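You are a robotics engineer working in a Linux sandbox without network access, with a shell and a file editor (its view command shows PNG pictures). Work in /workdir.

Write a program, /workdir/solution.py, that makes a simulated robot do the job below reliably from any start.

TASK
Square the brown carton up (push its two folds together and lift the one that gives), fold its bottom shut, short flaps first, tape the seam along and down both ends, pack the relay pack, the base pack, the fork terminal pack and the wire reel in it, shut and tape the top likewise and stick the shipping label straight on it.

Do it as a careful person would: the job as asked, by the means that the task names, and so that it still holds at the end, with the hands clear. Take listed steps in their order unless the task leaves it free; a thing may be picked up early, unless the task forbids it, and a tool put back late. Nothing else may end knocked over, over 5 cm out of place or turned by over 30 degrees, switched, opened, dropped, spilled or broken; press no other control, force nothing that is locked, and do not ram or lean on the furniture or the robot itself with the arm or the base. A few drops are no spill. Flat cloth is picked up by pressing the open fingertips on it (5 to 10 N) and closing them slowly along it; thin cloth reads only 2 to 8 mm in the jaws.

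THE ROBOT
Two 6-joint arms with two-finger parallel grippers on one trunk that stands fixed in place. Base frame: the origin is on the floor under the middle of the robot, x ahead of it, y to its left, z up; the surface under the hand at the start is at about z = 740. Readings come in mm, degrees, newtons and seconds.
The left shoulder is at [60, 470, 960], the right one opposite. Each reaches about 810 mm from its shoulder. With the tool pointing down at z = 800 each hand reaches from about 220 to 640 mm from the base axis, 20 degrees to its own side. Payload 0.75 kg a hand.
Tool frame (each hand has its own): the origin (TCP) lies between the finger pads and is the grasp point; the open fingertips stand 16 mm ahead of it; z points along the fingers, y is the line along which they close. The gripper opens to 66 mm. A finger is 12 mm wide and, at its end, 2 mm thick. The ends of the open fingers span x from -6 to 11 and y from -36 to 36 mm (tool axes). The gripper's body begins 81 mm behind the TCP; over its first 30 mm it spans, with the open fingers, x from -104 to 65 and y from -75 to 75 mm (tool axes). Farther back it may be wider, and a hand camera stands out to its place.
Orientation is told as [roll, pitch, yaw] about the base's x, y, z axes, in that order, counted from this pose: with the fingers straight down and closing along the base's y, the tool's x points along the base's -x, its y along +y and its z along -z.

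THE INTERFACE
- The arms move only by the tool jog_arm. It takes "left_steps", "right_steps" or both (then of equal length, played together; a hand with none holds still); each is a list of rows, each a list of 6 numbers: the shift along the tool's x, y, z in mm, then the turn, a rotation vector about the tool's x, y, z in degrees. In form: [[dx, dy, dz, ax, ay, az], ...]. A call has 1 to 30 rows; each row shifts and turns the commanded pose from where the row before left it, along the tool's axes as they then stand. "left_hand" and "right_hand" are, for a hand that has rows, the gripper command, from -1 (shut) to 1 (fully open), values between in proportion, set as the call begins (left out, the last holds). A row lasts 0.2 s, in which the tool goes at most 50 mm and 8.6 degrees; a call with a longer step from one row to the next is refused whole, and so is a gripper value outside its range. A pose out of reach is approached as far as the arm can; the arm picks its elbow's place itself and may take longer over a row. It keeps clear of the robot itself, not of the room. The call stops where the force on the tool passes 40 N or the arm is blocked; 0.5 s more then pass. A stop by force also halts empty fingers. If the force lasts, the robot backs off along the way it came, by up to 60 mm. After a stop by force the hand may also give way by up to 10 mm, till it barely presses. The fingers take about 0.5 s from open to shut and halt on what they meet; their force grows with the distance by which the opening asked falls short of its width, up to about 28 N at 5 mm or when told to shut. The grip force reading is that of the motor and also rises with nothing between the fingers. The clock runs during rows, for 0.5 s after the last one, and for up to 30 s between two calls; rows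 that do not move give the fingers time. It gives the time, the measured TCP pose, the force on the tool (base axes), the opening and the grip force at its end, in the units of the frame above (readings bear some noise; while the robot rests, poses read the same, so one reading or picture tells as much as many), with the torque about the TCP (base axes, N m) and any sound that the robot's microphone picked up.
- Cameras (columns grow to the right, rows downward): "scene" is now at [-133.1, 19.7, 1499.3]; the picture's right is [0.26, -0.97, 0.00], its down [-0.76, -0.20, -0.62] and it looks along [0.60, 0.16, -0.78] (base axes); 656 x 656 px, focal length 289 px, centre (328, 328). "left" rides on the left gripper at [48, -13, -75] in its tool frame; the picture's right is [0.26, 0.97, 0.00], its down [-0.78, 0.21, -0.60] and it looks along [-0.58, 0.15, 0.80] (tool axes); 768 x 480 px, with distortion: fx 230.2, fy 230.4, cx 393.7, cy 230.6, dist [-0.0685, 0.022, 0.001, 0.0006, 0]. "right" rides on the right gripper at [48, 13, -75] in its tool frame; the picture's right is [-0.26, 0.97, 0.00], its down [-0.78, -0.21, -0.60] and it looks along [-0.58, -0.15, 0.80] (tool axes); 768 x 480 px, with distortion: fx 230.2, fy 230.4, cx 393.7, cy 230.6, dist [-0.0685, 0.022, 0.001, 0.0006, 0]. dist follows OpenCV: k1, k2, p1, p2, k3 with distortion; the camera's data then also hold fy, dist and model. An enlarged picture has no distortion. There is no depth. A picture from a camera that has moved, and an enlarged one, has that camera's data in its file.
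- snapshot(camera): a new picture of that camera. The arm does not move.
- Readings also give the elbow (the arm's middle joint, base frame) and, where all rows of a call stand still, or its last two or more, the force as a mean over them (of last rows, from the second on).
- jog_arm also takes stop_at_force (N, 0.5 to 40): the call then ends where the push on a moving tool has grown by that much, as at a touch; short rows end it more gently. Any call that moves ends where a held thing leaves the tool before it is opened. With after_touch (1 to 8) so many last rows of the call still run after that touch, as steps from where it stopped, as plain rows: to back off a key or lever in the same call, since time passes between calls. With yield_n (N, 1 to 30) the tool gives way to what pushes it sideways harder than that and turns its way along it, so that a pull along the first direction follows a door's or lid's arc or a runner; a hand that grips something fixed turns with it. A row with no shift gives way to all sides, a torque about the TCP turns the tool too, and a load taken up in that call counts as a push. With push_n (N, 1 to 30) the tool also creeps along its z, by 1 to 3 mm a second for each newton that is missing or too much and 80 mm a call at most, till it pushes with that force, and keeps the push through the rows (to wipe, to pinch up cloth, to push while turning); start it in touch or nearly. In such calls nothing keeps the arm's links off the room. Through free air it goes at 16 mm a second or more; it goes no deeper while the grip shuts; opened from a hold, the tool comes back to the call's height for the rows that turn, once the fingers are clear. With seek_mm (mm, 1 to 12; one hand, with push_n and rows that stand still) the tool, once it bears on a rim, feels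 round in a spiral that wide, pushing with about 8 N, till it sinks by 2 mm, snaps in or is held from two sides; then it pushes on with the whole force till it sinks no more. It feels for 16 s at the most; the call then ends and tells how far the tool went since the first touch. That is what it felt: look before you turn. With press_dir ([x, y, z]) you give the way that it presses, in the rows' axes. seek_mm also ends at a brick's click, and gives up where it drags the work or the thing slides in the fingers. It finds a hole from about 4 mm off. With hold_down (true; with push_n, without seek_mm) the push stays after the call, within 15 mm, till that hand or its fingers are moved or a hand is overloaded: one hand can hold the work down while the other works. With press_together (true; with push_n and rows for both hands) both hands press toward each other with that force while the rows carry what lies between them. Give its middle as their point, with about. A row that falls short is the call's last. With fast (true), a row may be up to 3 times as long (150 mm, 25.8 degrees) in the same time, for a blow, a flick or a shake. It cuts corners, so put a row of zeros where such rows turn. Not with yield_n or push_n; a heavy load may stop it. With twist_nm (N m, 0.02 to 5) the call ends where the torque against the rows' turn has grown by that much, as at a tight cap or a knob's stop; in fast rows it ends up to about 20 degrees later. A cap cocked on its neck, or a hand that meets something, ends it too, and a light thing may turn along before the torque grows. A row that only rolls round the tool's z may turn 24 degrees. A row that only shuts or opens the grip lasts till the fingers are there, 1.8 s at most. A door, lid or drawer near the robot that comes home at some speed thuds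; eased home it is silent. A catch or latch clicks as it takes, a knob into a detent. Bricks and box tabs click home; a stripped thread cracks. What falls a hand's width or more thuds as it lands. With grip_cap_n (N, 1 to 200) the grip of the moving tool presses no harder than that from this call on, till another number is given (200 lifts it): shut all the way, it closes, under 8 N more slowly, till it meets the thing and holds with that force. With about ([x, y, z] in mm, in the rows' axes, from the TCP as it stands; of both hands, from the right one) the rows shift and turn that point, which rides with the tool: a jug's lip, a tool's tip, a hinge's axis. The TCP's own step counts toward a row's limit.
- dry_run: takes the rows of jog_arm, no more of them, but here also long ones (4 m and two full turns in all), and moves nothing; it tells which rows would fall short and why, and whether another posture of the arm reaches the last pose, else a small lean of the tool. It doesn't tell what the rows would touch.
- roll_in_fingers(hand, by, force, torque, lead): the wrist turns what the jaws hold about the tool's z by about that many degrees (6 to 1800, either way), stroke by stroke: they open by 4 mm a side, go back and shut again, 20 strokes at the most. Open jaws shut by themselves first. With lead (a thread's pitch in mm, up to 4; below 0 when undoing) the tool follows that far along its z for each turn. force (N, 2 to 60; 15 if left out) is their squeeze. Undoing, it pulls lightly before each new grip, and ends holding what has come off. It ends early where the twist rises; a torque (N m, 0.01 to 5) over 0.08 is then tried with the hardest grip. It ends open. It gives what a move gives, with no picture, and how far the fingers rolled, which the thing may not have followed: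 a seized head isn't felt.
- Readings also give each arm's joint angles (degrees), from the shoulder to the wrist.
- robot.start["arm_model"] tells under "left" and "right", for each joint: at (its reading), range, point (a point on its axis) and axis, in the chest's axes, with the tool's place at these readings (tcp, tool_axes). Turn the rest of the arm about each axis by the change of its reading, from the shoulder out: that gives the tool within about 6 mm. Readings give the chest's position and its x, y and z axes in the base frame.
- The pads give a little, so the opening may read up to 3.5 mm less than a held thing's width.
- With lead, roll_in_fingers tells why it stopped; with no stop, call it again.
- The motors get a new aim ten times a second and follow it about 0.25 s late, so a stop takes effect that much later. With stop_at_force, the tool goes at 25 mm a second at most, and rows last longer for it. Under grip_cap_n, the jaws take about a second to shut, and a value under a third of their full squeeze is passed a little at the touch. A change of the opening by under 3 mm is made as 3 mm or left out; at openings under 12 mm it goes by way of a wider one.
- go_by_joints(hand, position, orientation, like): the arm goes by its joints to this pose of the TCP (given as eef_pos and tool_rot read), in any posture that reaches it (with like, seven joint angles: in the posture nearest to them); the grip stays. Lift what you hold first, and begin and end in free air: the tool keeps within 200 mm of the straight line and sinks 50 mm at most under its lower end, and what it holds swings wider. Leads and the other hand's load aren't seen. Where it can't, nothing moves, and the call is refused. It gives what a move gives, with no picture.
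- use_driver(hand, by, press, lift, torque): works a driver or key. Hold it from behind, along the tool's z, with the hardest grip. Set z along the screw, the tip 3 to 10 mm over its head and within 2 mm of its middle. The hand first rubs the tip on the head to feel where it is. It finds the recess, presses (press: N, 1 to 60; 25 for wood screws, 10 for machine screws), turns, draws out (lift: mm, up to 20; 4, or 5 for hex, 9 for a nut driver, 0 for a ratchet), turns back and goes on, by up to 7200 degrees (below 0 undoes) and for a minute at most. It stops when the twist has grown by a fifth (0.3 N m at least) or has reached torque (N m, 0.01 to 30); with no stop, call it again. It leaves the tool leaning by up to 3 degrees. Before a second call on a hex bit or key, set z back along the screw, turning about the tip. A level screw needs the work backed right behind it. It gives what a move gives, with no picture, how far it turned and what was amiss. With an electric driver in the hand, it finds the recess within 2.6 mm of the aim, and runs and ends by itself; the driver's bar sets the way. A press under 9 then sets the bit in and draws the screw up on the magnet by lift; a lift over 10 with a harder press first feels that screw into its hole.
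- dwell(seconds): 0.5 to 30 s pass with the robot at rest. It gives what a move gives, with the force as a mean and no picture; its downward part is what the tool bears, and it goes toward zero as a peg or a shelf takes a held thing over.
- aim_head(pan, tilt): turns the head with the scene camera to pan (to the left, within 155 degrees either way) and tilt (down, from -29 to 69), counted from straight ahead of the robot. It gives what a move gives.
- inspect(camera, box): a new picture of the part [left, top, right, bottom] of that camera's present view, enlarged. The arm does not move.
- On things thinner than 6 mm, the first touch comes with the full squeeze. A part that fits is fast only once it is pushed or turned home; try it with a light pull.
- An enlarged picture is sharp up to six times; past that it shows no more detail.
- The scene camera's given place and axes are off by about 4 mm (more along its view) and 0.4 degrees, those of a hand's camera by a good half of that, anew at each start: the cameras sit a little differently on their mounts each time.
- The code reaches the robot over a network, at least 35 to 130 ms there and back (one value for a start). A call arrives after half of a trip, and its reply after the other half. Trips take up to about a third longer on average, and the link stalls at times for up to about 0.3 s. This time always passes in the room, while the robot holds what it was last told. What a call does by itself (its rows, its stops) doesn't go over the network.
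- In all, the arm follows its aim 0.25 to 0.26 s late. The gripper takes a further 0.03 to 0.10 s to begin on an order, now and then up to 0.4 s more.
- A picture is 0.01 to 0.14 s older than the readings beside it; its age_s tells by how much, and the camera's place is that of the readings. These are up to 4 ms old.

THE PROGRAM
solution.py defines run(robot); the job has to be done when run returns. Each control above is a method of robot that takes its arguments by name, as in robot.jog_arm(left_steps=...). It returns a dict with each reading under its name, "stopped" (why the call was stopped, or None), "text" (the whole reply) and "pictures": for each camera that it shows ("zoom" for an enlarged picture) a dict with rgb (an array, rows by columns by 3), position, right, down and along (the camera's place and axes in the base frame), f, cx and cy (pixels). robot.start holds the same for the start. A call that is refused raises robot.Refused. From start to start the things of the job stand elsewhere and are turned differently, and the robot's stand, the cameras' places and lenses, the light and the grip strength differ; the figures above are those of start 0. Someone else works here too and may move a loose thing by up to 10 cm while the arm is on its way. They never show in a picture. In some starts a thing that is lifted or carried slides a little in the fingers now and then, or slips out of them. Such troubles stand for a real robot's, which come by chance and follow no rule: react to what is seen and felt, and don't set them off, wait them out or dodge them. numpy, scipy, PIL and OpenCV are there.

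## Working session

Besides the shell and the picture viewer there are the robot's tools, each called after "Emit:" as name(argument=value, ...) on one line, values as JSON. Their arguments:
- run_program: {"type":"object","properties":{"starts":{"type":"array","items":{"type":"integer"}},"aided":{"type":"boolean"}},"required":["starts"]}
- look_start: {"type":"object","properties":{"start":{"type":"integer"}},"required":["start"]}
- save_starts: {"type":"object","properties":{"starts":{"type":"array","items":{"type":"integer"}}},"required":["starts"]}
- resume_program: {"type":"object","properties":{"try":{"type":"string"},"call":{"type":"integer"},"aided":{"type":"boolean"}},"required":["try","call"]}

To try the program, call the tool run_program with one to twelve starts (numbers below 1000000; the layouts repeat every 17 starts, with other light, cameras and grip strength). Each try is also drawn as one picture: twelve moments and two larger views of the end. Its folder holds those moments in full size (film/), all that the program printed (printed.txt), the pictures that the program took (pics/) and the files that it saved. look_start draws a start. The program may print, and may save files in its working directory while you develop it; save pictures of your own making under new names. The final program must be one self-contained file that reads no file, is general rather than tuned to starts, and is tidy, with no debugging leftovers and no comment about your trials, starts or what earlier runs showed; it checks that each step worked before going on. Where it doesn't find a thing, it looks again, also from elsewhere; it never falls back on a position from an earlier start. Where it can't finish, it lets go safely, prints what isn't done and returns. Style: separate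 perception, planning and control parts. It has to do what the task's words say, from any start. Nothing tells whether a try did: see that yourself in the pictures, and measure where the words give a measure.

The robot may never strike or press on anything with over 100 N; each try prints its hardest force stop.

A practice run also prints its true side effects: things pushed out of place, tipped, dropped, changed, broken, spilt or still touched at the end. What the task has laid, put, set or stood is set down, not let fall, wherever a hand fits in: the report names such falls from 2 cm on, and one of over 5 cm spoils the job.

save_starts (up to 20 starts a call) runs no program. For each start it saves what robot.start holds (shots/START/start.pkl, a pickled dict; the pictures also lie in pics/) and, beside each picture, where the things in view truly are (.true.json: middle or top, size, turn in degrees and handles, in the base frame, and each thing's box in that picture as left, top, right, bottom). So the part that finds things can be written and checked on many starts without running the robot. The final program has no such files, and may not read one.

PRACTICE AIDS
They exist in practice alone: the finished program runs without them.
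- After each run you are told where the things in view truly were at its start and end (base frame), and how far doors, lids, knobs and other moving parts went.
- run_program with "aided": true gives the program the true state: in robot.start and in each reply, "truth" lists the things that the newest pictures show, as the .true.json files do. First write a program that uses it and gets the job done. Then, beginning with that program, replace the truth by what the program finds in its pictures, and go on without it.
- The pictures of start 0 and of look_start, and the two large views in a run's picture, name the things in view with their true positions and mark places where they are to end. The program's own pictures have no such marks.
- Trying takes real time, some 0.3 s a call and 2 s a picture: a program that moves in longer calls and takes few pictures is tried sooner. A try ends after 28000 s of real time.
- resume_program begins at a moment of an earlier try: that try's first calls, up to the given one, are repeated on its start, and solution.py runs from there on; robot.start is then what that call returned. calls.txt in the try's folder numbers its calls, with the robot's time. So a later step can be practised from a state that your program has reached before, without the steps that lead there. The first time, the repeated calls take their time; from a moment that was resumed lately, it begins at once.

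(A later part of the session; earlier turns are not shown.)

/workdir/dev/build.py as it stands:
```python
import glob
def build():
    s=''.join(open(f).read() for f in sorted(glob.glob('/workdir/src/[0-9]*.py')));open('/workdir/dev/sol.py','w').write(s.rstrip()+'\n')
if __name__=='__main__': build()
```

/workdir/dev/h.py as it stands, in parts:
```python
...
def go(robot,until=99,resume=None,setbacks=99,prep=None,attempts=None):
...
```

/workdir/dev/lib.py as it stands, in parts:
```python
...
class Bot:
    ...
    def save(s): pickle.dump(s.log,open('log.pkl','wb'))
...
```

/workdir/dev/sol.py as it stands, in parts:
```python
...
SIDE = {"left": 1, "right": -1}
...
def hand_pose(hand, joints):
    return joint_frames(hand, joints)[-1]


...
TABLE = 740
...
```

```bash
cd /workdir && cat src/42_room.py && sed -n 1,85p src/48_places.py
```

```text
# ----------------------------------------------------------------------------------------------
# Planning: room on the table
# ----------------------------------------------------------------------------------------------

def fixtures(bench, label, gun):
    """Boxes around what has to stay where it is."""
    gun = gun @ shift(z=-GUN_HEIGHT)
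    return [Thing(label @ shift(26), (118, 120, FEEDER_HEIGHT)),
            Thing(label, (LABEL_LENGTH, LABEL_WIDTH, FEEDER_HEIGHT)),
            Thing(gun @ shift(34, 10), (96, 104, 58)), Thing(gun @ shift(0, -33), (308, 58, 54)),
            Thing(on_table(bench.far + 50, 0, 0), (100, 900, 320)), Thing(on_table(22, 0, 0, 45), (300, 1200, 48))]


def gaps(points, things):
    """The distance from each point to the nearest thing, below 0 inside one."""
    nearest = np.full(np.shape(points)[:-1], 1000.0)
    for pose, size in things:
        beyond = np.abs(place(inverse(pose), points) - size[2] / 2 * Z) - np.divide(size, 2)
        nearest = np.minimum(nearest, np.linalg.norm(np.maximum(beyond, 0), axis=-1) + np.minimum(beyond.max(-1), 0))
    return nearest


def lattice(*spans, spacing=22):
    return block(*(np.linspace(low, high, math.ceil(abs(high - low) / spacing) + 1) for low, high in spans))


def box_cloud(size):
    return lattice((-size[0] / 2, size[0] / 2), (-size[1] / 2, size[1] / 2), (0, size[2]))


@functools.cache
def hand_cloud(opening):
    fingers = [block((-6 - 0.18 * back, 11 + 0.14 * back), (-1, 1), (-back,)) * (1, opening / 2 + 3 + 0.4 * back, 1)
               for back in range(0, 97, 16)]
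    return np.vstack([*fingers, lattice((-25, 25), (-75, 75), (-97, -97), spacing=50), HAND_BODY[4:],
                      block((-78, -52, 45), (-22, 22), (-103,))])


def poses_along(path, spacing=25):
    path = list(map(pose_of, path))
    return path[:1] + [blend(start, end, share) for start, end in itertools.pairwise(path)
                       for share in np.linspace(0, 1, rows_needed(start, end, spacing, 15) + 1)[1:]]


def clearance(poses, cloud, things):
    return gaps(np.array([place(pose, cloud) for pose in poses]), things).min()


def item_hold(thing, spin, lean, tilt=0):
    """A hand's pose on an item, in the item's frame: leaned about the line of closing, and tilted across it."""
    height = max(thing.size[2] - 4, 24 + 33 * sin(abs(tilt)) / 2)
    return shift(z=height) @ rz(spin) @ rx(tilt) @ ry(180 + lean) @ TIPS_FROM_TCP


def way_in(pose):
    return [shift(z=15) @ pose @ shift(z=-45), pose @ shift(z=-30), pose]


def item_grasps(hand, thing, obstacles, leans=(0, -15, 15, -30, 30, -45, 45), tilts=(0, -10, 10, -20, 20)):
    """The ways for a hand to take an item, as (cost, spin, lean, tilt), the best first."""
    spins = range(0, 360, 30 if thing.size[0] == thing.size[1] else 180)
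    options = []
    for spin, lean, tilt in itertools.product(spins, leans, tilts):
        pose = thing.pose @ item_hold(thing, spin, lean, tilt)
        if spare_reach(hand, shift(z=10) @ pose) > 0 and max(map(joint_margin, postures(hand, pose))) > 12:
            room = min(clearance(way_in(pose), hand_cloud(66), obstacles), lowest_point(pose) - TABLE + 6)
            options.append((abs(lean) / 15 + abs(tilt) / 5 + max(0, 7 - room), spin, lean, tilt))
    return sorted(option for option in options if option[0] < 14)


def aside_merit(x, inner_edge):
    return np.minimum(inner_edge, 290) - 0.04 * x - 2 * np.maximum(0, x - 590)


def places_aside(thing, bench, obstacles):
    """Free places for an item, with room for the fingers, as (merit, pose), the farthest out of the way first."""
    cloud = np.vstack([box_cloud(thing.size), block((-12, 12), (-44, 44), (25,))])
    grid = block(np.arange(bench.near + 36, 600, 6), np.arange(bench.left - 38, -60, -4), (0,))
    options = []
    for yaw in (0, 90):
        half = np.abs(place(rz(yaw), np.divide(thing.size, 2)))
        spots = grid[(grid[:, 0] - half[0] > bench.near + 14) & (grid[:, 1] + half[1] < bench.left - 12)]
        spots = spots[gaps(spots[:, None] + place(on_table(0, 0, yaw), cloud), obstacles).min(1) > 12]
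        options += [(aside_merit(x, y - half[1]) - yaw / 9 - y / 100, x, y, yaw) for x, y, _ in spots]
    return [(merit, on_table(*spot)) for merit, *spot in sorted(options, reverse=True)]


def carrying_way(thing, goal, obstacles):
    """The lowest way for an item to another place that clears what stands between."""
    for height in (18, 58, 95):
        way = [shift(z=height) @ thing.pose, shift(z=height) @ goal]
        if clearance(poses_along(way), box_cloud(np.add(thing.size, (0, 30, 0))), obstacles) > 12:
            break
    return way + [shift(z=8) @ goal, goal]


def sliding_path(hand, thing, hold, obstacles):
    """An item that is held askew would slip if it were lifted, so it is first slid into easier reach."""
    cloud = box_cloud(np.add(thing.size, (0, 30, 0)))
    room = min(8, clearance([thing.pose], cloud, obstacles) - 1)
    goals = [shift(*offset) @ thing.pose for offset in block(range(-60, 1, 10), range(-60, 61, 10), (0,))]
    goals = [goal for goal in goals if clearance(poses_along([thing.pose, goal]), cloud, obstacles) > room]
    goal = max(goals, key=lambda goal: spare_reach(hand, goal @ hold))
    return [blend(thing.pose, goal, share) @ hold for share in (0, 0.5, 1)]


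def plan_setting_aside(thing, bench, others, fixed):
    """The hand, grasp and way that get an item further out of the carton's way, or None if it is well placed."""
    obstacles = others + fixed
    finger_room = [Thing(other.pose, (20, 76, 30)) for other in others]
    needed = aside_merit(thing.pose[0, 3], place(thing.pose, box_cloud(thing.size))[:, 1].min()) + 16
    places = [(merit, goal @ rz(turn)) for merit, goal in places_aside(thing, bench, obstacles + finger_room)
              if merit > needed for turn in (0, 180)]
    if not places:
        return None
    grasps = sorted((cost + 2.5 * (hand == "right"), hand, *angles)
                    for hand in SIDE for cost, *angles in item_grasps(hand, thing, obstacles)[:6])
    if grasps and abs(grasps[0][-1]) > 10:
        hand, hold = grasps[0][1], item_hold(thing, *grasps[0][2:])
        return hand, thing.pose @ hold, sliding_path(hand, thing, hold, obstacles)
    plans = []
    for cost, hand, spin, lean, tilt in grasps:
        grasp, hold = thing.pose @ item_hold(thing, spin, lean, tilt), item_hold(thing, spin // 180 * 180, lean)
        held = Thing(thing.pose @ rz(spin % 180), thing.size)
        goals = (option for option in places if hand == grasps[0][1] and spare_reach(hand, option[1] @ hold) > 12)
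        for merit, goal in itertools.islice(goals, 4):
            path = [pose @ hold for pose in carrying_way(held, goal, obstacles)]
            if path_margin(hand, best_posture(hand, [grasp, *path]), [grasp, *path]) > 10:
                tight = max(0, 10 - clearance(poses_along(path), hand_cloud(66), fixed))
                turn = length(step_between(grasp, path[-1])[3:])
                plans.append((merit - 5 * cost - tight - turn / 60, hand, grasp, path))
    if not plans and needed < 160:
        raise Setback("no hand can take an item out of the way")
    return max(plans, key=lambda plan: plan[0])[1:] if plans else None


def dragging_way(start, goal, obstacles):
    """The flat carton's way to its place, by the detour that keeps it clearest of other things."""
    cloud = lattice((-127, 127), (-261, 111), (8, 8))
    first, last = (np.r_[pose[:2, 3], yaw_of(pose)] for pose in (start, goal))
    ways = [[start, on_table(*(first + (last - first) * shares)), goal]
            for shares in itertools.product((0.5, 1, 0), (0.5, 0.2, 0.8), (0.5, 1, 0))]
    return max(ways, key=lambda way: sum(min(0, clearance([pose], cloud, obstacles) - 15) for pose in poses_along(way)))


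# ----------------------------------------------------------------------------------------------
# Planning: where on the table each piece of work is done
# ----------------------------------------------------------------------------------------------

ORIGIN = on_table(0, 0, 0)
CARTON_CLOUD = place(ORIGIN, box_cloud(2 * (np.array([HALF_LENGTH, HALF_WIDTH, HALF_HEIGHT]) + CARD)))


def hand_poses(*paths_by_hand):
    return [(hand, pose) for paths in paths_by_hand for hand, path in paths.items() for pose in poses_along(path, 40)]


def swept(poses, below=math.inf):
    cloud = np.vstack([place(pose, hand_cloud(50)) for _, pose in poses])
    return cloud[cloud[:, 2] < TABLE + below]


def best_place(wish, leeway, clouds, obstacles, poses=(), reserved=()):
    """The place near a wished one where work that is planned about the origin has room and is in reach.

    The work may pass through `reserved` space, but the carton is not to be left standing in it.
    """
    cloud = np.unique(np.round(np.vstack(clouds) / 6), axis=0) * 6
    pairs = [(cloud, thing) for thing in obstacles] + [(CARTON_CLOUD, thing) for thing in reserved]
    least, best = math.inf, None
    for offset in sorted(block(*leeway), key=lambda offset: length(offset * (1.5, 1, 3))):
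        cost, there = length(offset * (1.5, 1, 3)), on_table(*wish + offset, -TABLE)
        if cost > least:
            break
        cost += max([0, *(-spare_reach(hand, there @ pose) for hand, pose in poses)])
        for points, thing in pairs:
            cost += max(0, 22 - clearance([there], points, [thing])) ** 2 / 4 if cost < least else 0
        if cost < least:
            least, best = cost, there @ ORIGIN
    return best


def squaring_place(bench, obstacles):
    lying = place(ORIGIN, np.vstack([lattice((-128, 128), (-262, 112), (8, 8)),
                                     lattice((-128, 128), (-245, 113), (70, 70))]))
    overbent = place(ORIGIN @ shift(y=HALF_LENGTH) @ rx(180 - WALL_OVERBEND), lattice((-126, 126), (0, 150), (0, 0)))
    coming, _, _ = standing_up_paths(Sleeve(ORIGIN, 82), Carton(ORIGIN, False, OPEN))
    hands = swept(hand_poses(closing_in_paths(Sleeve(ORIGIN, FLAT_RISE)), lifting_paths(ORIGIN, 40), coming), 100)
    return best_place((bench.near + 115, -10, 0), (range(-40, 21, 10), range(-80, 41, 10), [0]),
                      [lying, overbent, hands], obstacles)


def standing_place(bench, obstacles):
    """A place with room for the carton to be turned round."""
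    turning = place(ORIGIN, drum(0, 0, math.hypot(HALF_LENGTH, HALF_WIDTH) + 4, (0, 35, 70), 36))
    return best_place((bench.near + 100, -20, -90), (range(-16, 17, 8), range(-30, 31, 10), [0]), [turning], obstacles)


def room_for_hand(pose):
    """Boxes around the half open fingers and the gripper's body."""
    return [Thing(pose @ shift(x, 0, z), size) for x, z, size in (
        (2, -48, (32, 84, 48)), (0, -127, (50, 150, 79)), (-20, -151, (170, 44, 54)), (0, -250, (70, 70, 100)))]


def sealing_place(carton, bench, obstacles, label):
    carton = carton._replace(pose=ORIGIN)
    taping = hand_poses(*({"right": sum(stroke[:3], [])} for stroke in tape_strokes(carton.rim, GUN_HANGING).values()))
    folding = hand_poses(long_flap_paths(carton), {"left": holding_path(carton.rim)})
    gun = [place(pose @ inverse(GUN_HANGING), GUN_CLOUD) for _, pose in taping]
    clouds = [CARTON_CLOUD, swept(taping + folding), *gun]
    reserved = []
    if carton.is_upright:
        reserved = [box for pose in peeling_path(label)[1:3] for box in room_for_hand(pose)]
    else:
        clouds.append(swept(hand_poses(turning_over_paths(carton, carton)[0]), 100))
    return best_place((bench.near + 108, -55, -21), (range(-16, 17, 8), range(-90, 61, 10), (-5, 0, 5)),
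                      clouds, obstacles, taping + folding, reserved)


def packing_place(bench, fixed, items):
    carton = Carton(ORIGIN, True, OPEN)
    reaching = hand_poses(*({"left": lowering_path(name, thing, carton)[1:]} for name, thing in items.items()))
    flaps = place(flap_room(carton).pose, box_cloud(flap_room(carton).size))
    hands = swept(hand_poses(turning_over_paths(carton, carton)[2]), 100)
    over_items = [Thing(thing.pose @ shift(z=130), (130, 150, 100)) for thing in items.values()]
    return best_place((bench.near + 108, 0, 0), (range(-16, 17, 8), range(-50, 41, 10), [0]),
                      [CARTON_CLOUD, flaps, hands], fixed + list(items.values()) + over_items, reaching)
```

View /workdir/runs/113_start206/film.png

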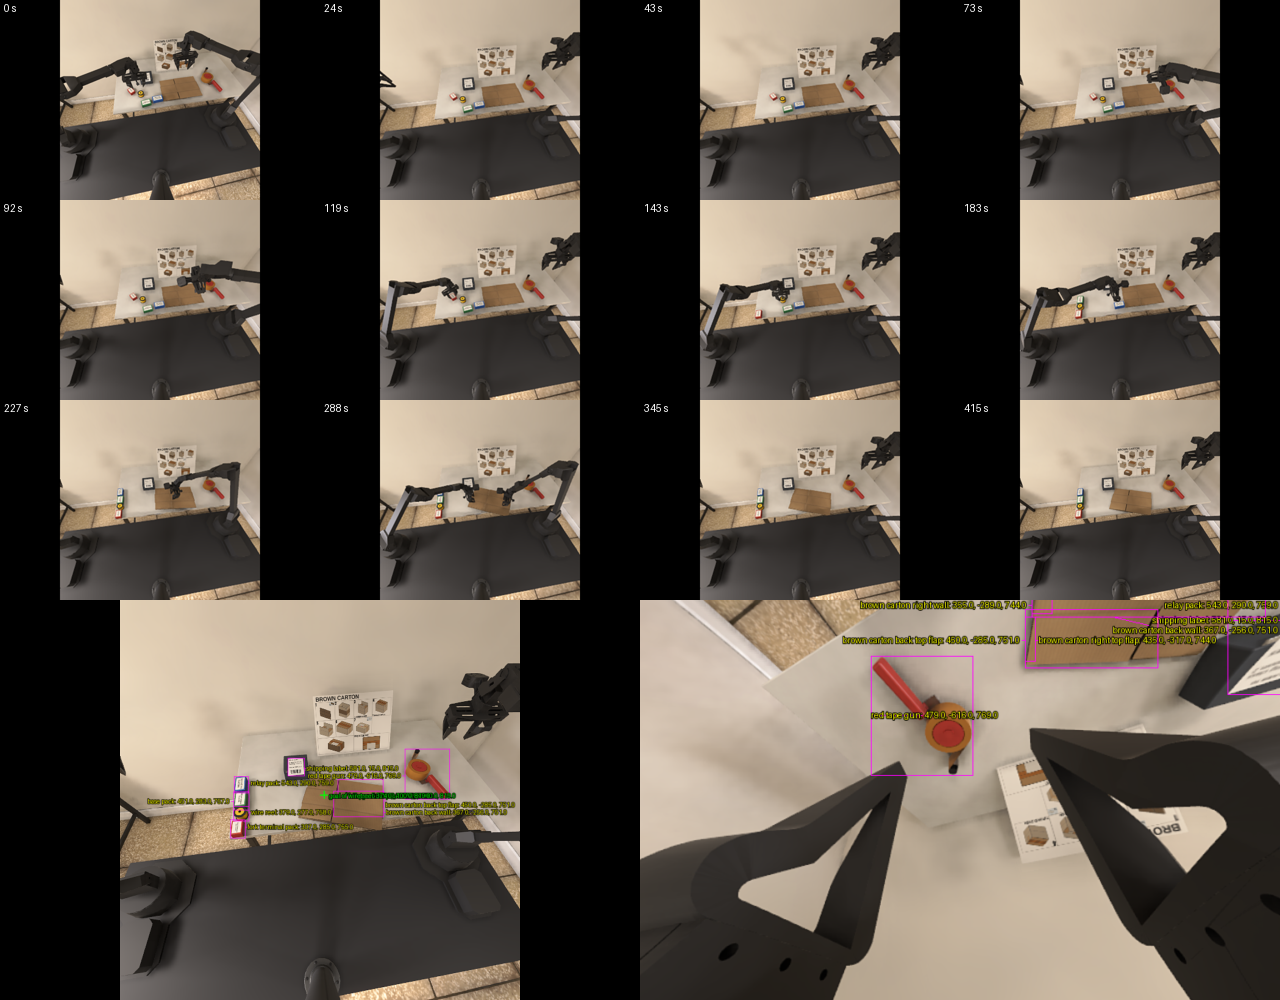

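```bash
cd /workdir && grep -c . runs/113_start206/calls.txt; grep -v -E "jog_arm$|inspect$|go_by_joints$|dwell$|snapshot$" runs/113_start206/calls.txt runs/113_start213/calls.txt runs/113_start205/calls.txt| cut -c1-200 | head -30; sed -n 1,110p src/44_carton.py
cat > solution.py <<'E'
import sys;sys.path.insert(0,'/workdir/dev')
import h
def run(robot): h.go(robot,until=3,setbacks=1)
E
```

```text
231
runs/113_start206/calls.txt:6 9.0 s aim_head
runs/113_start213/calls.txt:6 9.8 s aim_head
runs/113_start205/calls.txt:6 9.2 s aim_head
runs/113_start205/calls.txt:618 1347.3 s aim_head
runs/113_start205/calls.txt:621 1348.8 s aim_head
# ----------------------------------------------------------------------------------------------
# Planning: handling the carton
# ----------------------------------------------------------------------------------------------

ROLLING_HEIGHT, SQUEEZE = 250, 8
HANDS_APART = -10
AJAR = 14


def steps(first, last, most):
    return np.linspace(first, last, max(1, math.ceil(abs(last - first) / most)) + 1)


def from_side(hand, position, slope, camera_side=-Z):
    """A hand that points from its own side toward the other, and down by a slope."""
    return pointing(position, (0, -SIDE[hand] * cos(slope), -sin(slope)), camera_side)


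def dragging_touches(flat):
    """The hands on the flat carton, in its frame: both wherever the left one reaches it."""
    left = from_side("left", place(flat, (-30, 70, 9)), 64)
    if spare_reach("left", left) < 10:
        return {"right": from_side("right", (0, -75, 9), 75)}
    return {"right": from_side("right", (0, -190, 10), 75), "left": inverse(flat) @ left}


def dragging_paths(way, errors):
    """Open fingertips press on the flat carton and pull against the table's friction."""
    paths = {}
    for hand, planned in dragging_touches(way[0]).items():
        touch = shift(z=errors[hand]) @ planned
        path = [way[0] @ shift(z=25) @ touch, Press(way[0] @ touch, -7 * Z)]
        for start, end in itertools.pairwise(pose @ touch for pose in way):
            travel = (end - start)[:3, 3]
            path += [Press(pose, 3.5 * travel / (length(travel) + 2) - 7 * Z) for pose in (start, end)]
        paths[hand] = path + [way[-1] @ shift(z=25) @ touch]
    return paths


def dragging_goal(flat, goal):
    """One hand alone cannot steer the carton, so it only brings it half the way, into the other's reach."""
    return goal if len(dragging_touches(flat)) == 2 else shift(*(goal - flat)[:3, 3] / 2) @ flat


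def fold_point(rise, radius):
    """A point on the way of the fold that gives, in the lying carton's frame."""
    return np.array([0, -HALF_LENGTH - radius * cos(rise), CARD + radius * sin(rise)])


def pushing_folds(sleeve, rise, push, out=0, up=0):
    """Both hands with the narrow sides of their fingers against the folds.

    A flat carton only gives where the push passes from its upper layer to its lower one,
    so the left fingers lean back a little from their fold while the right ones overhang theirs.
    """
    across, slope = sleeve[:3, 1], np.interp(rise, (25, 55), (77, 42))
    poses = {"left": from_side("left", (0, HALF_LENGTH + 7 + out, 9 * cos(slope) + up), slope),
             "right": from_side("right", fold_point(rise, 151) + (0, -7 - out, up - 8), 90, -Y)}
    forces = {"left": -0.8 * push * across - 3 * Z * (not up),
              "right": push * (across * cos(rise / 3) - Z * sin(rise / 3)) - 2 * Z * (not up and rise < 5)}
    return {hand: Press(sleeve @ poses[hand], forces[hand]) for hand in SIDE}


def closing_in_paths(sleeve):
    return by_hand([pushing_folds(*sleeve, push, out, up)
                    for push, out, up in ((0, 18, 36), (0, 12, 5), (0, 9, 0), (0, 2, 0), (6, 0, 0))])


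def lifting_paths(sleeve, first):
    return by_hand([pushing_folds(sleeve, rise, np.interp(rise, (AJAR, 30, 78), (14, 11, 3)))
                    for rise in steps(first, 78, 10)])


def astride_fold(sleeve, rise, radius=144):
    """The right hand with its fingers on either side of the lifted fold."""
    return sleeve @ from_side("right", fold_point(rise, radius), max(32, 15 + 0.4 * rise), -X)


def raising_path(sleeve, first, last):
    """Near upright the hand bears down, so that the carton does not slide away."""
    return [Press(astride_fold(sleeve, rise), sleeve[:3, 1] * np.interp(rise, (40, 90), (4, 0))
                  - Z * np.interp(rise, (70, 88, 106, 120, 135), (0, 11, 11, 7, 4))) for rise in steps(first, last, 10)]


def squeezing(frame, half_gap, roll, slope, toe, force):
    """Both hands' open fingertips on opposite walls, rolled about the line between them and toed in on one tip."""
    half_gap += 30 * abs(sin(slope * abs(sin(roll)) - toe))
    return {hand: Press(frame @ shift(y=side * half_gap) @ rx(side * slope) @ ry(roll) @ rz(side * toe)
                        @ from_side(hand, (0, 0, 0), 0), -side * force * frame[:3, 1]) for hand, side in SIDE.items()}


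def by_hand(stages):
    return {hand: [stage[hand] for stage in stages] for hand in stages[0]}


def part_of(paths, first, last=None):
    return {hand: path[first:last] for hand, path in paths.items()}


def rolling_paths(start, goal, half_gap, rolls, slope, toe=0):
    """The hands come in, squeeze the carton between them, roll it in the air, set it down and go off."""
    high = shift(z=TABLE + ROLLING_HEIGHT - goal[2, 3]) @ goal

    def stage(frame, up, roll, slope, out=0, force=0):
        return squeezing(frame @ shift(z=up), half_gap + out, roll, slope, toe, force)

    coming = [stage(start, 90, rolls[0], slope, 25), stage(start, 0, rolls[0], slope, 14)]
    carrying = [(start, 0, rolls[0], slope), (start, 85, rolls[0], 0),
                *((high, 0, roll, 0) for roll in steps(*rolls, 45)),
                (goal, 25, rolls[1], 10), (goal, -3, rolls[1], 12)]
```

Emit:
run_program(starts=[206,213], aided=true)

```text
start 206: the program ran to its end; ended at 366 s after 184 calls; force stops 0; side effects: none; picture: runs/114_start206/film.png
truly, at the start (base frame, mm): brown carton middle [450.0, -225.0, 742.0], turned -90.0 degrees; relay pack middle [348.0, -65.0, 759.0], turned -176.0 degrees; brown carton inside top [405.0, -225.0, 818.0], turned -90.0 degrees; base pack middle [324.0, 39.0, 757.0], turned 8.0 degrees; fork terminal pack middle [480.0, 166.0, 755.0], turned 121.0 degrees; wire reel middle [430.0, 78.0, 758.0], turned 77.0 degrees; shipping label middle [580.0, 10.0, 815.0], turned -90.0 degrees; brown carton left bottom flap middle [365.0, -190.0, 748.0], turned to 0.0 degrees (shut 90.0, open 0.0); brown carton front bottom flap middle [361.0, -225.0, 742.0], turned to 0.0 degrees (shut 90.0, open 0.0); brown carton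 left wall middle [450.0, -190.0, 748.0], turned to 2.0 degrees (shut 90.0, open 0.0); brown carton back bottom flap middle [361.0, -375.0, 751.0], turned to 0.0 degrees (shut 90.0, open 0.0); brown carton back wall middle [450.0, -375.0, 751.0], turned to 178.0 degrees (shut 90.0, open 0.0); brown carton left top flap middle [535.0, -190.0, 748.0], turned to 0.0 degrees (shut 90.0, open 0.0); label feeder middle [606.0, 10.0, 777.0], turned -90.0 degrees; brown carton front top flap middle [539.0, -225.0, 742.0], turned to 0.0 degrees (shut 90.0, open 0.0); brown carton back top flap middle [539.0, -375.0, 751.0], turned to 0.0 degrees (shut 90.0, open 0.0)
truly, at the end (base frame, mm): brown carton middle [387.0, -4.0, 742.0], turned -92.0 degrees; relay pack middle [548.0, 291.0, 759.0], turned -89.0 degrees; base pack middle [459.0, 283.0, 757.0], turned 91.0 degrees; fork terminal pack middle [309.0, 284.0, 755.0], turned 91.0 degrees; wire reel middle [381.0, 280.0, 758.0], turned 77.0 degrees; shipping label middle [580.0, 10.0, 815.0], turned -90.0 degrees; brown carton right wall middle [383.0, -112.0, 819.0], turned to 92.7 degrees (shut 90.0, open 0.0); brown carton left wall middle [392.0, 111.0, 819.0], turned to 92.7 degrees (shut 90.0, open 0.0); brown carton right bottom flap middle [298.0, -109.0, 818.0], turned to -0.0 degrees (shut 90.0, open 0.0); brown carton right top flap middle [468.0, -116.0, 818.0], turned to -0.0 degrees (shut 90.0, open 0.0); brown carton left bottom flap middle [307.0, 114.0, 819.0], turned to 0.4 degrees (shut 90.0, open 0.0); brown carton left top flap middle [477.0, 108.0, 819.0], turned to 0.0 degrees (shut 90.0, open 0.0); brown carton back wall middle [388.0, 3.0, 895.0], turned to 87.3 degrees (shut 90.0, open 0.0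); brown carton back bottom flap middle [299.0, 6.0, 895.0], turned to 0.0 degrees (shut 90.0, open 0.0); brown carton back top flap middle [476.0, -1.0, 895.0], turned to 0.0 degrees (shut 90.0, open 0.0); brown carton front bottom flap middle [299.0, -1.0, 742.0], turned to 0.6 degrees (shut 90.0, open 0.0)
truly, parts that move: brown carton left bottom flap turns from 90 (shut) to 0 (open) degrees: 0 at the start, 0 to 0.5 on the way, 0.4 at the end; brown carton front bottom flap turns from 90 (shut) to 0 (open) degrees: 0 at the start, -0.1 to 0.7 on the way, 0.6 at the end; brown carton left wall turns from 90 (shut) to 0 (open) degrees: 2 at the start, 2 to 135 on the way, 92.7 at the end; brown carton back bottom flap turns from 90 (shut) to 0 (open) degrees: 0 at the start, 0 to 0 on the way, 0 at the end; brown carton back wall turns from 90 (shut) to 0 (open) degrees: 178 at the start, 45 to 178 on the way, 87.3 at the end; brown carton left top flap turns from 90 (shut) to 0 (open) degrees: 0 at the start, 0 to 0 on the way, 0 at the end; brown carton front top flap turns from 90 (shut) to 0 (open) degrees: 0 at the start, 0 to 0.1 on the way, 0.1 at the end; brown carton back top flap turns from 90 (shut) to 0 (open) degrees: 0 at the start, 0 to 0 on the way, 0 at the end
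DONE
0:0, 1:80,91,104,117,132, 2:138,146,157, 3:158,183, end 184 313s

start 213: the program ran to its end; ended at 438 s after 202 calls; force stops 0; side effects: none; picture: runs/114_start213/film.png
truly, at the start (base frame, mm): brown carton middle [319.0, -131.0, 742.0], turned -85.0 degrees; relay pack middle [319.0, 125.0, 759.0], turned 112.0 degrees; brown carton inside top [275.0, -135.0, 818.0], turned -85.0 degrees; base pack middle [349.0, 268.0, 757.0], turned -25.0 degrees; fork terminal pack middle [437.0, 69.0, 755.0], turned -109.0 degrees; wire reel middle [583.0, -3.0, 758.0], turned -156.0 degrees; shipping label middle [556.0, 141.0, 815.0], turned -88.0 degrees; brown carton left wall middle [316.0, -96.0, 748.0], turned to 2.0 degrees (shut 90.0, open 0.0); brown carton left top flap middle [400.0, -88.0, 748.0], turned to 0.0 degrees (shut 90.0, open 0.0); brown carton front top flap middle [407.0, -122.0, 742.0], turned to 0.0 degrees (shut 90.0, open 0.0); brown carton left bottom flap middle [231.0, -104.0, 748.0], turned to 0.0 degrees (shut 90.0, open 0.0); brown carton front bottom flap middle [231.0, -139.0, 742.0], turned to 0.0 degrees (shut 90.0, open 0.0); brown carton back wall middle [333.0, -280.0, 751.0], turned to 178.0 degrees (shut 90.0, open 0.0); brown carton back top flap middle [422.0, -271.0, 751.0], turned to 0.0 degrees (shut 90.0, open 0.0); brown carton back bottom flap middle [245.0, -288.0, 751.0], turned to 0.0 degrees (shut 90.0, open 0.0); label feeder middle [582.0, 142.0, 777.0], turned -88.0 degrees
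truly, at the end (base frame, mm): brown carton middle [347.0, 8.0, 742.0], turned -91.0 degrees; relay pack middle [338.0, 385.0, 759.0], turned 90.0 degrees; base pack middle [273.0, 317.0, 757.0], turned -90.0 degrees; fork terminal pack middle [405.0, 318.0, 755.0], turned -90.0 degrees; wire reel middle [478.0, 322.0, 758.0], turned -126.0 degrees; shipping label middle [556.0, 141.0, 815.0], turned -88.0 degrees; brown carton left wall middle [349.0, 123.0, 819.0], turned to 92.7 degrees (shut 90.0, open 0.0); brown carton left bottom flap middle [264.0, 124.0, 819.0], turned to 0.3 degrees (shut 90.0, open 0.0); brown carton right wall middle [346.0, -100.0, 819.0], turned to 92.7 degrees (shut 90.0, open 0.0); brown carton left top flap middle [434.0, 122.0, 819.0], turned to -0.0 degrees (shut 90.0, open 0.0); brown carton right bottom flap middle [261.0, -99.0, 818.0], turned to -0.0 degrees (shut 90.0, open 0.0); brown carton right top flap middle [431.0, -102.0, 818.0], turned to 0.0 degrees (shut 90.0, open 0.0); brown carton back wall middle [348.0, 15.0, 895.0], turned to 87.3 degrees (shut 90.0, open 0.0); brown carton back bottom flap middle [259.0, 16.0, 895.0], turned to -0.0 degrees (shut 90.0, open 0.0); brown carton back top flap middle [436.0, 14.0, 895.0], turned to 0.0 degrees (shut 90.0, open 0.0); label feeder middle [582.0, 142.0, 777.0], turned -88.0 degrees
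truly, parts that move: brown carton left wall turns from 90 (shut) to 0 (open) degrees: 2 at the start, 2 to 135 on the way, 92.7 at the end; brown carton left top flap turns from 90 (shut) to 0 (open) degrees: 0 at the start, 0 to 0 on the way, -0 at the end; brown carton front top flap turns from 90 (shut) to 0 (open) degrees: 0 at the start, 0 to 0.8 on the way, 0.8 at the end; brown carton left bottom flap turns from 90 (shut) to 0 (open) degrees: 0 at the start, 0 to 0.5 on the way, 0.3 at the end; brown carton front bottom flap turns from 90 (shut) to 0 (open) degrees: 0 at the start, -0.1 to 0.1 on the way, 0.1 at the end; brown carton back wall turns from 90 (shut) to 0 (open) degrees: 178 at the start, 45 to 178 on the way, 87.3 at the end; brown carton back top flap turns from 90 (shut) to 0 (open) degrees: 0 at the start, 0 to 0 on the way, 0 at the end; brown carton back bottom flap turns from 90 (shut) to 0 (open) degrees: 0 at the start, 0 to 0 on the way, -0 at the end
DONE
0:0, 1:82,93,106,117,128,143,157, 2:163,172, 3:173,201, end 202 382s
```

```bash
cd /workdir && cat dev/l.sh; ls -d runs/11[3-9]*| tail -3; for s in 206 213; do grep -E "draw_carton|square_up|lift_fold|bend_past|fit flat|SETB" $(ls -d runs/11[4-9]_start$s)/log.txt | cut -c1-220 | tail -45; echo; done
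```

```text
#!/bin/bash
# l.sh [run] [from-call] [to-call]
d=$(ls -d /workdir/runs/${1#-}* | tail -1); awk -v a=${2:-0} -v b=${3:-99999} '{if($1+0>0)n=$1+0} n>=a && n<=b' $d/log.txt | grep -v '^== ' | grep -v ' insp ' | sed -E "s/ (kw|lw|lb|rb|fb|kb)=(89|90|91)//g; s/ [a-z]{2}=-?[12]\b//g" | cut -c1-190
runs/113_start213
runs/114_start206
runs/114_start213
   fit flat carton [ 2.   0.3 -0.1 -2.9 -4.6  2.8 -0.5  0.2 -0.1 -0.7 -0.2 -3.3] 0.88 0.98
139 t231 insp draw_carton_in:2021  
141 t238 jog_ draw_carton_in:2028  r[ 453 -307   35] o66 C[ 450 -225  742] y-90 t0 kw=2 lw=2
142 t239 jog_ draw_carton_in:2029  r[ 453 -306   14] o66 C[ 450 -225  742] y-90 t0 kw=2 lw=2
143 t241 jog_ draw_carton_in:2029  r[ 454 -305   14] o66 C[ 451 -225  742] y-90 t0 kw=2 lw=2
144 t247 jog_ draw_carton_in:2030  r[ 414 -193   38] o66 C[ 418 -125  742] y-90 t0 kw=2 lw=2
145 t248 jog_ draw_carton_in:2030  r[ 416 -193   38] o66 C[ 418 -125  742] y-90 t0 kw=2 lw=2
146 t251 jog_ draw_carton_in:2031  r[ 416 -193  153] o66 C[ 418 -125  742] y-90 t0 kw=2 lw=2
147 t251 insp draw_carton_in:2021  
150 t257 jog_ draw_carton_in:2028  l[391 -62  34] o66 r[ 421 -320   36] o66 C[ 418 -125  742] y-90 t0 kw=2 lw=2
151 t259 jog_ draw_carton_in:2029  r[ 421 -320   14] o66 C[ 418 -125  742] y-90 t0 kw=2 lw=2
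152 t260 jog_ draw_carton_in:2029  r[ 421 -320   11] o66 C[ 418 -125  746] y-90 t2 kw=2 lw=2
153 t262 jog_ draw_carton_in:2029  r[ 422 -320   11] o66 C[ 418 -125  746] y-90 t2 kw=2 lw=2
154 t264 jog_ draw_carton_in:2029  l[392 -63  18] o66 C[ 418 -125  746] y-90 t2 kw=2 lw=2
155 t270 jog_ draw_carton_in:2030  l[353  66  38] o66 r[ 381 -197   33] o66 C[383  -4 742] y-92 t0 kw=2 lw=2
156 t271 jog_ draw_carton_in:2030  l[355  64  42] o66 r[ 380 -199   35] o66 C[383  -4 742] y-92 t0 kw=2 lw=2
157 t274 jog_ draw_carton_in:2031  l[355  62 156] o66 r[ 380 -201  151] o66 C[383  -4 742] y-92 t0 kw=2 lw=2
158 t274 insp draw_carton_in:2021  
159 t274 insp square_up:2036  
162 t280 jog_ lift_fold:2053  l[392 124  38] o50 r[ 379 -295   33] o50 C[383  -4 742] y-92 t0 kw=2 lw=2
163 t284 jog_ lift_fold:2055  l[383  97   1] o50 r[ 382 -281   -1] o50 C[387 -11 742] y-92 t0 kw=2 lw=2
164 t287 jog_ lift_fold:2057  l[391 104   1] o50 r[ 379 -270   28] o50 C[383  -4 742] y-92 t0 kw=13 lw=13
165 t287 insp lift_fold:2058  
166 t294 jog_ lift_fold:2063  l[387 105   6] o50 r[ 380 -178  135] o50 C[379  -1 745] y-92 t2 kw=70 lw=70
167 t297 jog_ lift_fold:2063  l[387 105   6] o50 r[ 380 -155  143] o50 C[379  -1 745] y-92 t2 kw=79 lw=79
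168 t309 dwel lift_fold:2064  C[380  -2 745] y-91 t2 kw=80 lw=80
169 t313 jog_ lift_fold:2065  l[388 106   6] o50 r[ 379 -286  143] o50 C[381  -4 742] y-91 t0 kw=33 lw=33
170 t313 insp square_up:2042  
171 t315 jog_ bend_past_square:2072  r[ 378 -287  169] o50 C[381  -4 742] y-91 t0 kw=33 lw=33
175 t322 jog_ bend_past_square:2074  r[ 376 -277  109] o26 C[381  -4 742] y-91 t0 kw=33 lw=33
176 t330 jog_ bend_past_square:2076  r[ 379 -108  147] o30 C[382  -1 742] y-91 t0 kw=89 lw=89
177 t331 jog_ bend_past_square:2076  r[ 379 -107  147] o30 C[382  -1 742] y-91 t0 kw=90 lw=90
178 t331 insp bend_past_square:2077  
179 t336 jog_ bend_past_square:2081  l[391 247 198] o50 C[382  -1 742] y-91 t0 kw=90 lw=90
180 t340 jog_ bend_past_square:2082  r[390 -15 108] o26 C[390  -8 742] y-91 t0 kw=135 lw=135
181 t358 dwel bend_past_square:2083  C[390  -7 742] y-91 t0 kw=135 lw=135
182 t365 jog_ bend_past_square:2084  r[ 383 -222  201] o25 C[387  -4 742] y-92 t0 kw=93 lw=93
183 t366 jog_ bend_past_square:2084  r[ 381 -236  211] o25 C[387  -4 742] y-92 t0 kw=93 lw=93
184 t366 insp square_up:2036  

   fit flat carton [ 1.1  0.3 -0.1 -1.7 -1.2  1.1 -1.5 -0.6 -0.5  3.5  3.3 -0.6] 0.63 0.98
164 t317 insp draw_carton_in:2021  
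167 t327 jog_ draw_carton_in:2028  l[281 -63  35] o66 r[ 335 -319   35] o66 C[ 319 -131  742] y-85 t0 kw=2 lw=2
168 t328 jog_ draw_carton_in:2029  r[ 335 -319   16] o66 C[ 319 -130  746] y-84 t2 kw=2 lw=2
169 t330 jog_ draw_carton_in:2029  r[ 337 -317   15] o64 C[ 319 -129  746] y-84 t2 kw=2 lw=2
170 t332 jog_ draw_carton_in:2029  l[281 -64  17] o66 C[ 319 -130  746] y-84 t2 kw=2 lw=2
171 t338 jog_ draw_carton_in:2030  l[305  64  40] o66 r[ 334 -201   39] o66 C[338 -10 742] y-91 t0 kw=2 lw=2
172 t341 jog_ draw_carton_in:2031  l[304  61 153] o66 r[ 336 -200  151] o66 C[338 -10 742] y-91 t0 kw=2 lw=2
173 t341 insp draw_carton_in:2021  
174 t341 insp square_up:2036  
177 t347 jog_ lift_fold:2053  l[341 127  37] o50 r[ 333 -294   36] o50 C[338 -10 742] y-91 t0 kw=2 lw=2
178 t348 jog_ lift_fold:2054  l[341 126  37] o50 r[ 330 -296   35] o50 C[338 -10 742] y-91 t0 kw=2 lw=2
179 t350 jog_ lift_fold:2054  r[ 330 -296   36] o50 C[338 -10 742] y-91 t0 kw=2 lw=2
180 t354 jog_ lift_fold:2055  l[333  96   3] o50 r[ 334 -287    4] o49 C[338 -16 742] y-91 t0 kw=2 lw=2
181 t357 jog_ lift_fold:2057  l[337 104   1] o50 r[ 335 -268   30] o50 C[341  -7 742] y-91 t0 kw=12 lw=12
182 t357 insp lift_fold:2058  
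183 t364 jog_ lift_fold:2063  l[336 107   5] o50 r[ 335 -184  135] o50 C[339  -4 745] y-91 t2 kw=66 lw=66
184 t367 jog_ lift_fold:2063  l[335 107   5] o50 r[ 336 -154  147] o50 C[339  -5 745] y-91 t2 kw=78 lw=78
185 t379 dwel lift_fold:2064  C[339  -5 745] y-91 t2 kw=78 lw=78
186 t383 jog_ lift_fold:2065  l[335 106   5] o50 r[ 330 -285  145] o50 C[337  -8 742] y-92 t0 kw=32 lw=32
187 t383 insp square_up:2042  
188 t385 jog_ bend_past_square:2072  r[ 330 -285  170] o50 C[337  -8 742] y-92 t0 kw=32 lw=32
192 t393 jog_ bend_past_square:2074  r[ 321 -277  105] o26 C[337  -8 742] y-92 t0 kw=32 lw=32
193 t400 jog_ bend_past_square:2076  r[ 331 -104  150] o30 C[340  -3 742] y-91 t0 kw=89 lw=89
194 t401 jog_ bend_past_square:2076  r[ 331 -102  150] o30 C[340  -3 742] y-91 t0 kw=90 lw=90
195 t401 insp bend_past_square:2077  
196 t406 jog_ bend_past_square:2081  l[337 246 196] o50 C[340  -3 742] y-91 t0 kw=90 lw=90
197 t410 jog_ bend_past_square:2082  r[337 -25 111] o26 C[343 -24 742] y-91 t0 kw=135 lw=135 stopped in row 12 (right hand): the held thing left the tool; the commanded pose is now the measured one
198 t411 jog_ bend_past_square:2082  r[344  -7 112] o26 C[349  -6 742] y-90 t0 kw=135 lw=135
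199 t430 dwel bend_past_square:2083  C[349  -6 742] y-90 t0 kw=135 lw=135
200 t437 jog_ bend_past_square:2084  r[ 336 -217  207] o26 C[347   8 742] y-91 t0 kw=93 lw=93
201 t438 jog_ bend_past_square:2084  r[ 336 -232  216] o26 C[347   8 742] y-91 t0 kw=93 lw=93
202 t438 insp square_up:2036  
```

```bash
cd /workdir && cp dev/sol.py solution.py; for s in 206 213; do awk '$1>130{printf "%s:%d%s ",$1,$2,substr($4,1,1)}' runs/113_start$s/calls.txt; echo; echo; done; cat dev/d.py | head -40
```

```text
131:212i 132:212i 133:212i 134:212i 135:215g 136:217j 137:219j 138:220j 139:227j 140:228j 141:230j 142:230i 143:232g 144:234g 145:236j 146:238j 147:239j 148:241j 149:242j 150:249j 151:251j 152:254j 153:254i 154:255g 155:257g 156:259j 157:261j 158:262j 159:264j 160:266j 161:272j 162:273j 163:276j 164:276i 165:278g 166:279g 167:282j 168:283j 169:285j 170:286j 171:288j 172:293j 173:294j 174:298j 175:300g 176:301g 177:303j 178:307j 179:308g 180:310g 181:310i 182:312g 183:314g 184:316j 185:318j 186:319j 187:321j 188:323j 189:327j 190:329j 191:333j 192:335g 193:336g 194:338j 195:342j 196:343g 197:345g 198:345i 199:347g 200:349g 201:351j 202:353j 203:355j 204:356j 205:358j 206:362j 207:364j 208:368j 209:370g 210:371g 211:372j 212:377j 213:378g 214:380g 215:380i 216:381g 217:384g 218:386j 219:388j 220:389j 221:391j 222:392j 223:397j 224:398j 225:403j 226:405g 227:406g 228:407j 229:412j 230:413g 231:415g 

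131:224j 132:228j 133:229j 134:232j 135:232i 136:236i 137:240g 138:241g 139:243g 140:245j 141:245i 142:248j 143:252j 144:256j 145:259j 146:261j 147:264j 148:264i 149:269g 150:270g 151:270i 152:270i 153:270i 154:271i 155:271i 156:273g 157:275g 158:278j 159:279j 160:281j 161:288j 162:290j 163:291i 164:291i 165:292g 166:293g 167:296j 168:300j 169:301j 170:306j 171:308g 172:309g 173:310j 174:315j 175:316g 176:318g 177:318i 178:318i 179:320g 180:322g 181:325j 182:326j 183:327j 184:329j 185:332j 186:334j 187:338j 188:340g 189:341g 190:343j 191:347j 192:349g 193:350g 194:350i 195:351i 196:353g 197:354g 198:357j 199:358j 200:360j 201:364j 202:365j 203:369j 204:371g 205:373g 206:374j 207:379j 208:380g 209:382g 210:382i 211:382i 212:384g 213:385g 214:388j 215:392j 216:394j 217:398j 218:400g 219:401g 220:403j 221:407j 222:409g 223:410g 224:410i 225:410i 226:413g 227:414g 228:417j 229:419j 230:420j 231:421j 232:425j 233:426j 234:431j 235:433g 236:434g 237:436j 238:440j 239:442g 240:443g 241:444i 242:444i 243:446g 244:447g 245:450j 246:452j 247:455j 248:457j 249:461j 250:463g 251:464g 252:466j 253:470j 254:472g 255:473g 

import sys,pickle,glob;sys.path.insert(0,'/workdir/dev')
import build;build.build()
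from sol import *
import sol
from PIL import Image,ImageDraw
np.set_printoptions(precision=2,suppress=True,linewidth=170)
def loadD(pat='06[02]*'): return {f.split('/')[-2]:pickle.load(open(f,'rb')) for f in sorted(glob.glob(f'/workdir/runs/{pat}/D.pkl'))}
def mont(ims,cols,w,out='/workdir/v/a.png'):
    ims=[Image.fromarray(np.clip(i,0,255).astype(np.uint8)).convert('RGB') for i in ims];ims=[i.resize((w,int(i.height*w/i.width)),Image.LANCZOS) for i in ims]
    rows=[ims[i:i+cols] for i in range(0,len(ims),cols)];H=[max(i.height for i in r) for r in rows]
    W=Image.new('RGB',(cols*w,sum(H)))
    for k,i in enumerate(ims): W.paste(i,((k%cols)*w,sum(H[:k//cols])))
    W.save(out)
import os,json
if os.path.exists('/workdir/v/a.png'): os.remove('/workdir/v/a.png')
def shot_truth(s):
    T={}
    for f in glob.glob(f'/workdir/shots/{s}/pics/*.true.json'):
        tr=json.load(open(f));T.update({t['name']:t for t in (tr if isinstance(tr,list) else tr['things'])})
    return T
def true_flat(T):
    t=T['brown carton inside'];return on_table(*t['top'][:2],t['yaw']+90)@shift(44.5)
def overlay(view,polys,col=(0,255,0),im=None):
    im=np.ascontiguousarray(view.rgb).copy() if im is None else im
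    o=trace(polys,im.shape[:2],4)
    for p in outline_points(o,polys): cv2.circle(im,(int(p[0]*16),int(p[1]*16)),10,col,-1,cv2.LINE_AA,4)
    return im
def ev_im(e): return np.repeat(((e+1)*127)[...,None],3,2)
def fixcast(D,name=None):
    c=D['wide'].table_colour()
    for k,v in D.items():
        if isinstance(v,View): v.cast=c
    for h in SIDE:
        c=np.median([v.table_colour() for q,v in D[h]],0)
        for q,v in D[h]: v.cast=c
def loadv(run,n):
    f=glob.glob(f'/workdir/runs/{run}*/v/{n:04d}.pkl')[0];p,cam,cast,T,J=pickle.load(open(f,'rb'));p['rgb']=np.array(Image.open(f[:-3]+'png'))
    if cast is not None and np.ndim(cast)==1:
        r=os.path.dirname(f)
        if r not in CASTS:
```

View /workdir/runs/113_start213/film.png

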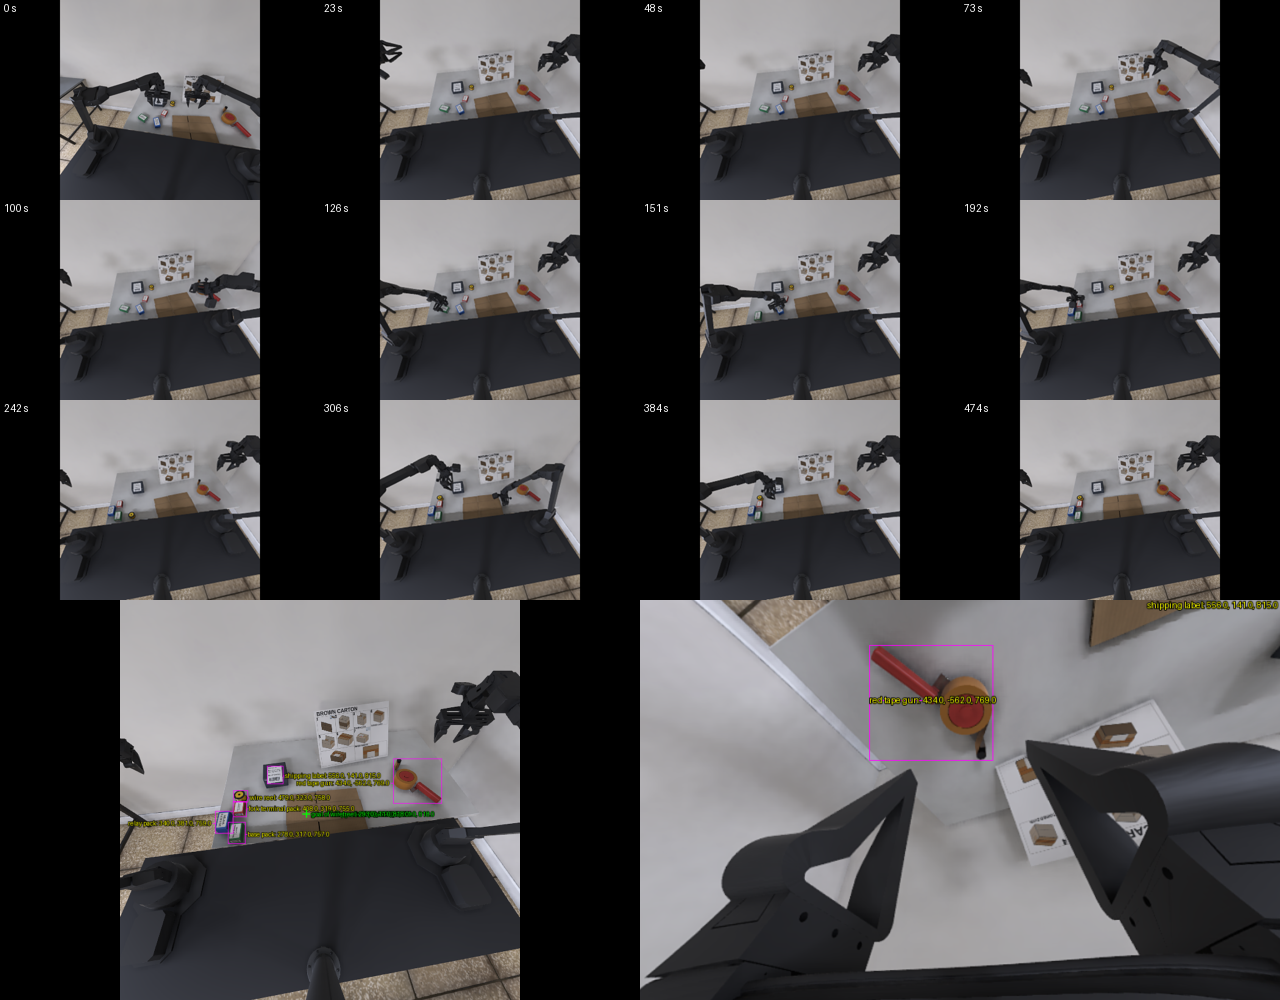

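```bash
cd /workdir && cat > solution.py <<'E'
import sys;sys.path.insert(0,'/workdir/dev')
from sol import *
from PIL import Image
def run(robot):
    s=robot.start
    print('\n'.join(l[:260] for l in s['text'].split('\n') if not l.startswith(('chest','head','truth')) and 'elbow' not in l)[:1500])
    for h in SIDE:
        P=hand_pose(h,np.delete(s[h+'_joint angles'],2));print(h,np.round(P[:3,3]-TABLE*Z))
    Image.fromarray(robot.inspect(camera='scene',box=[200,200,480,400])['pictures']['zoom']['rgb']).save('z.png')
E
```

```text
(no output)
```

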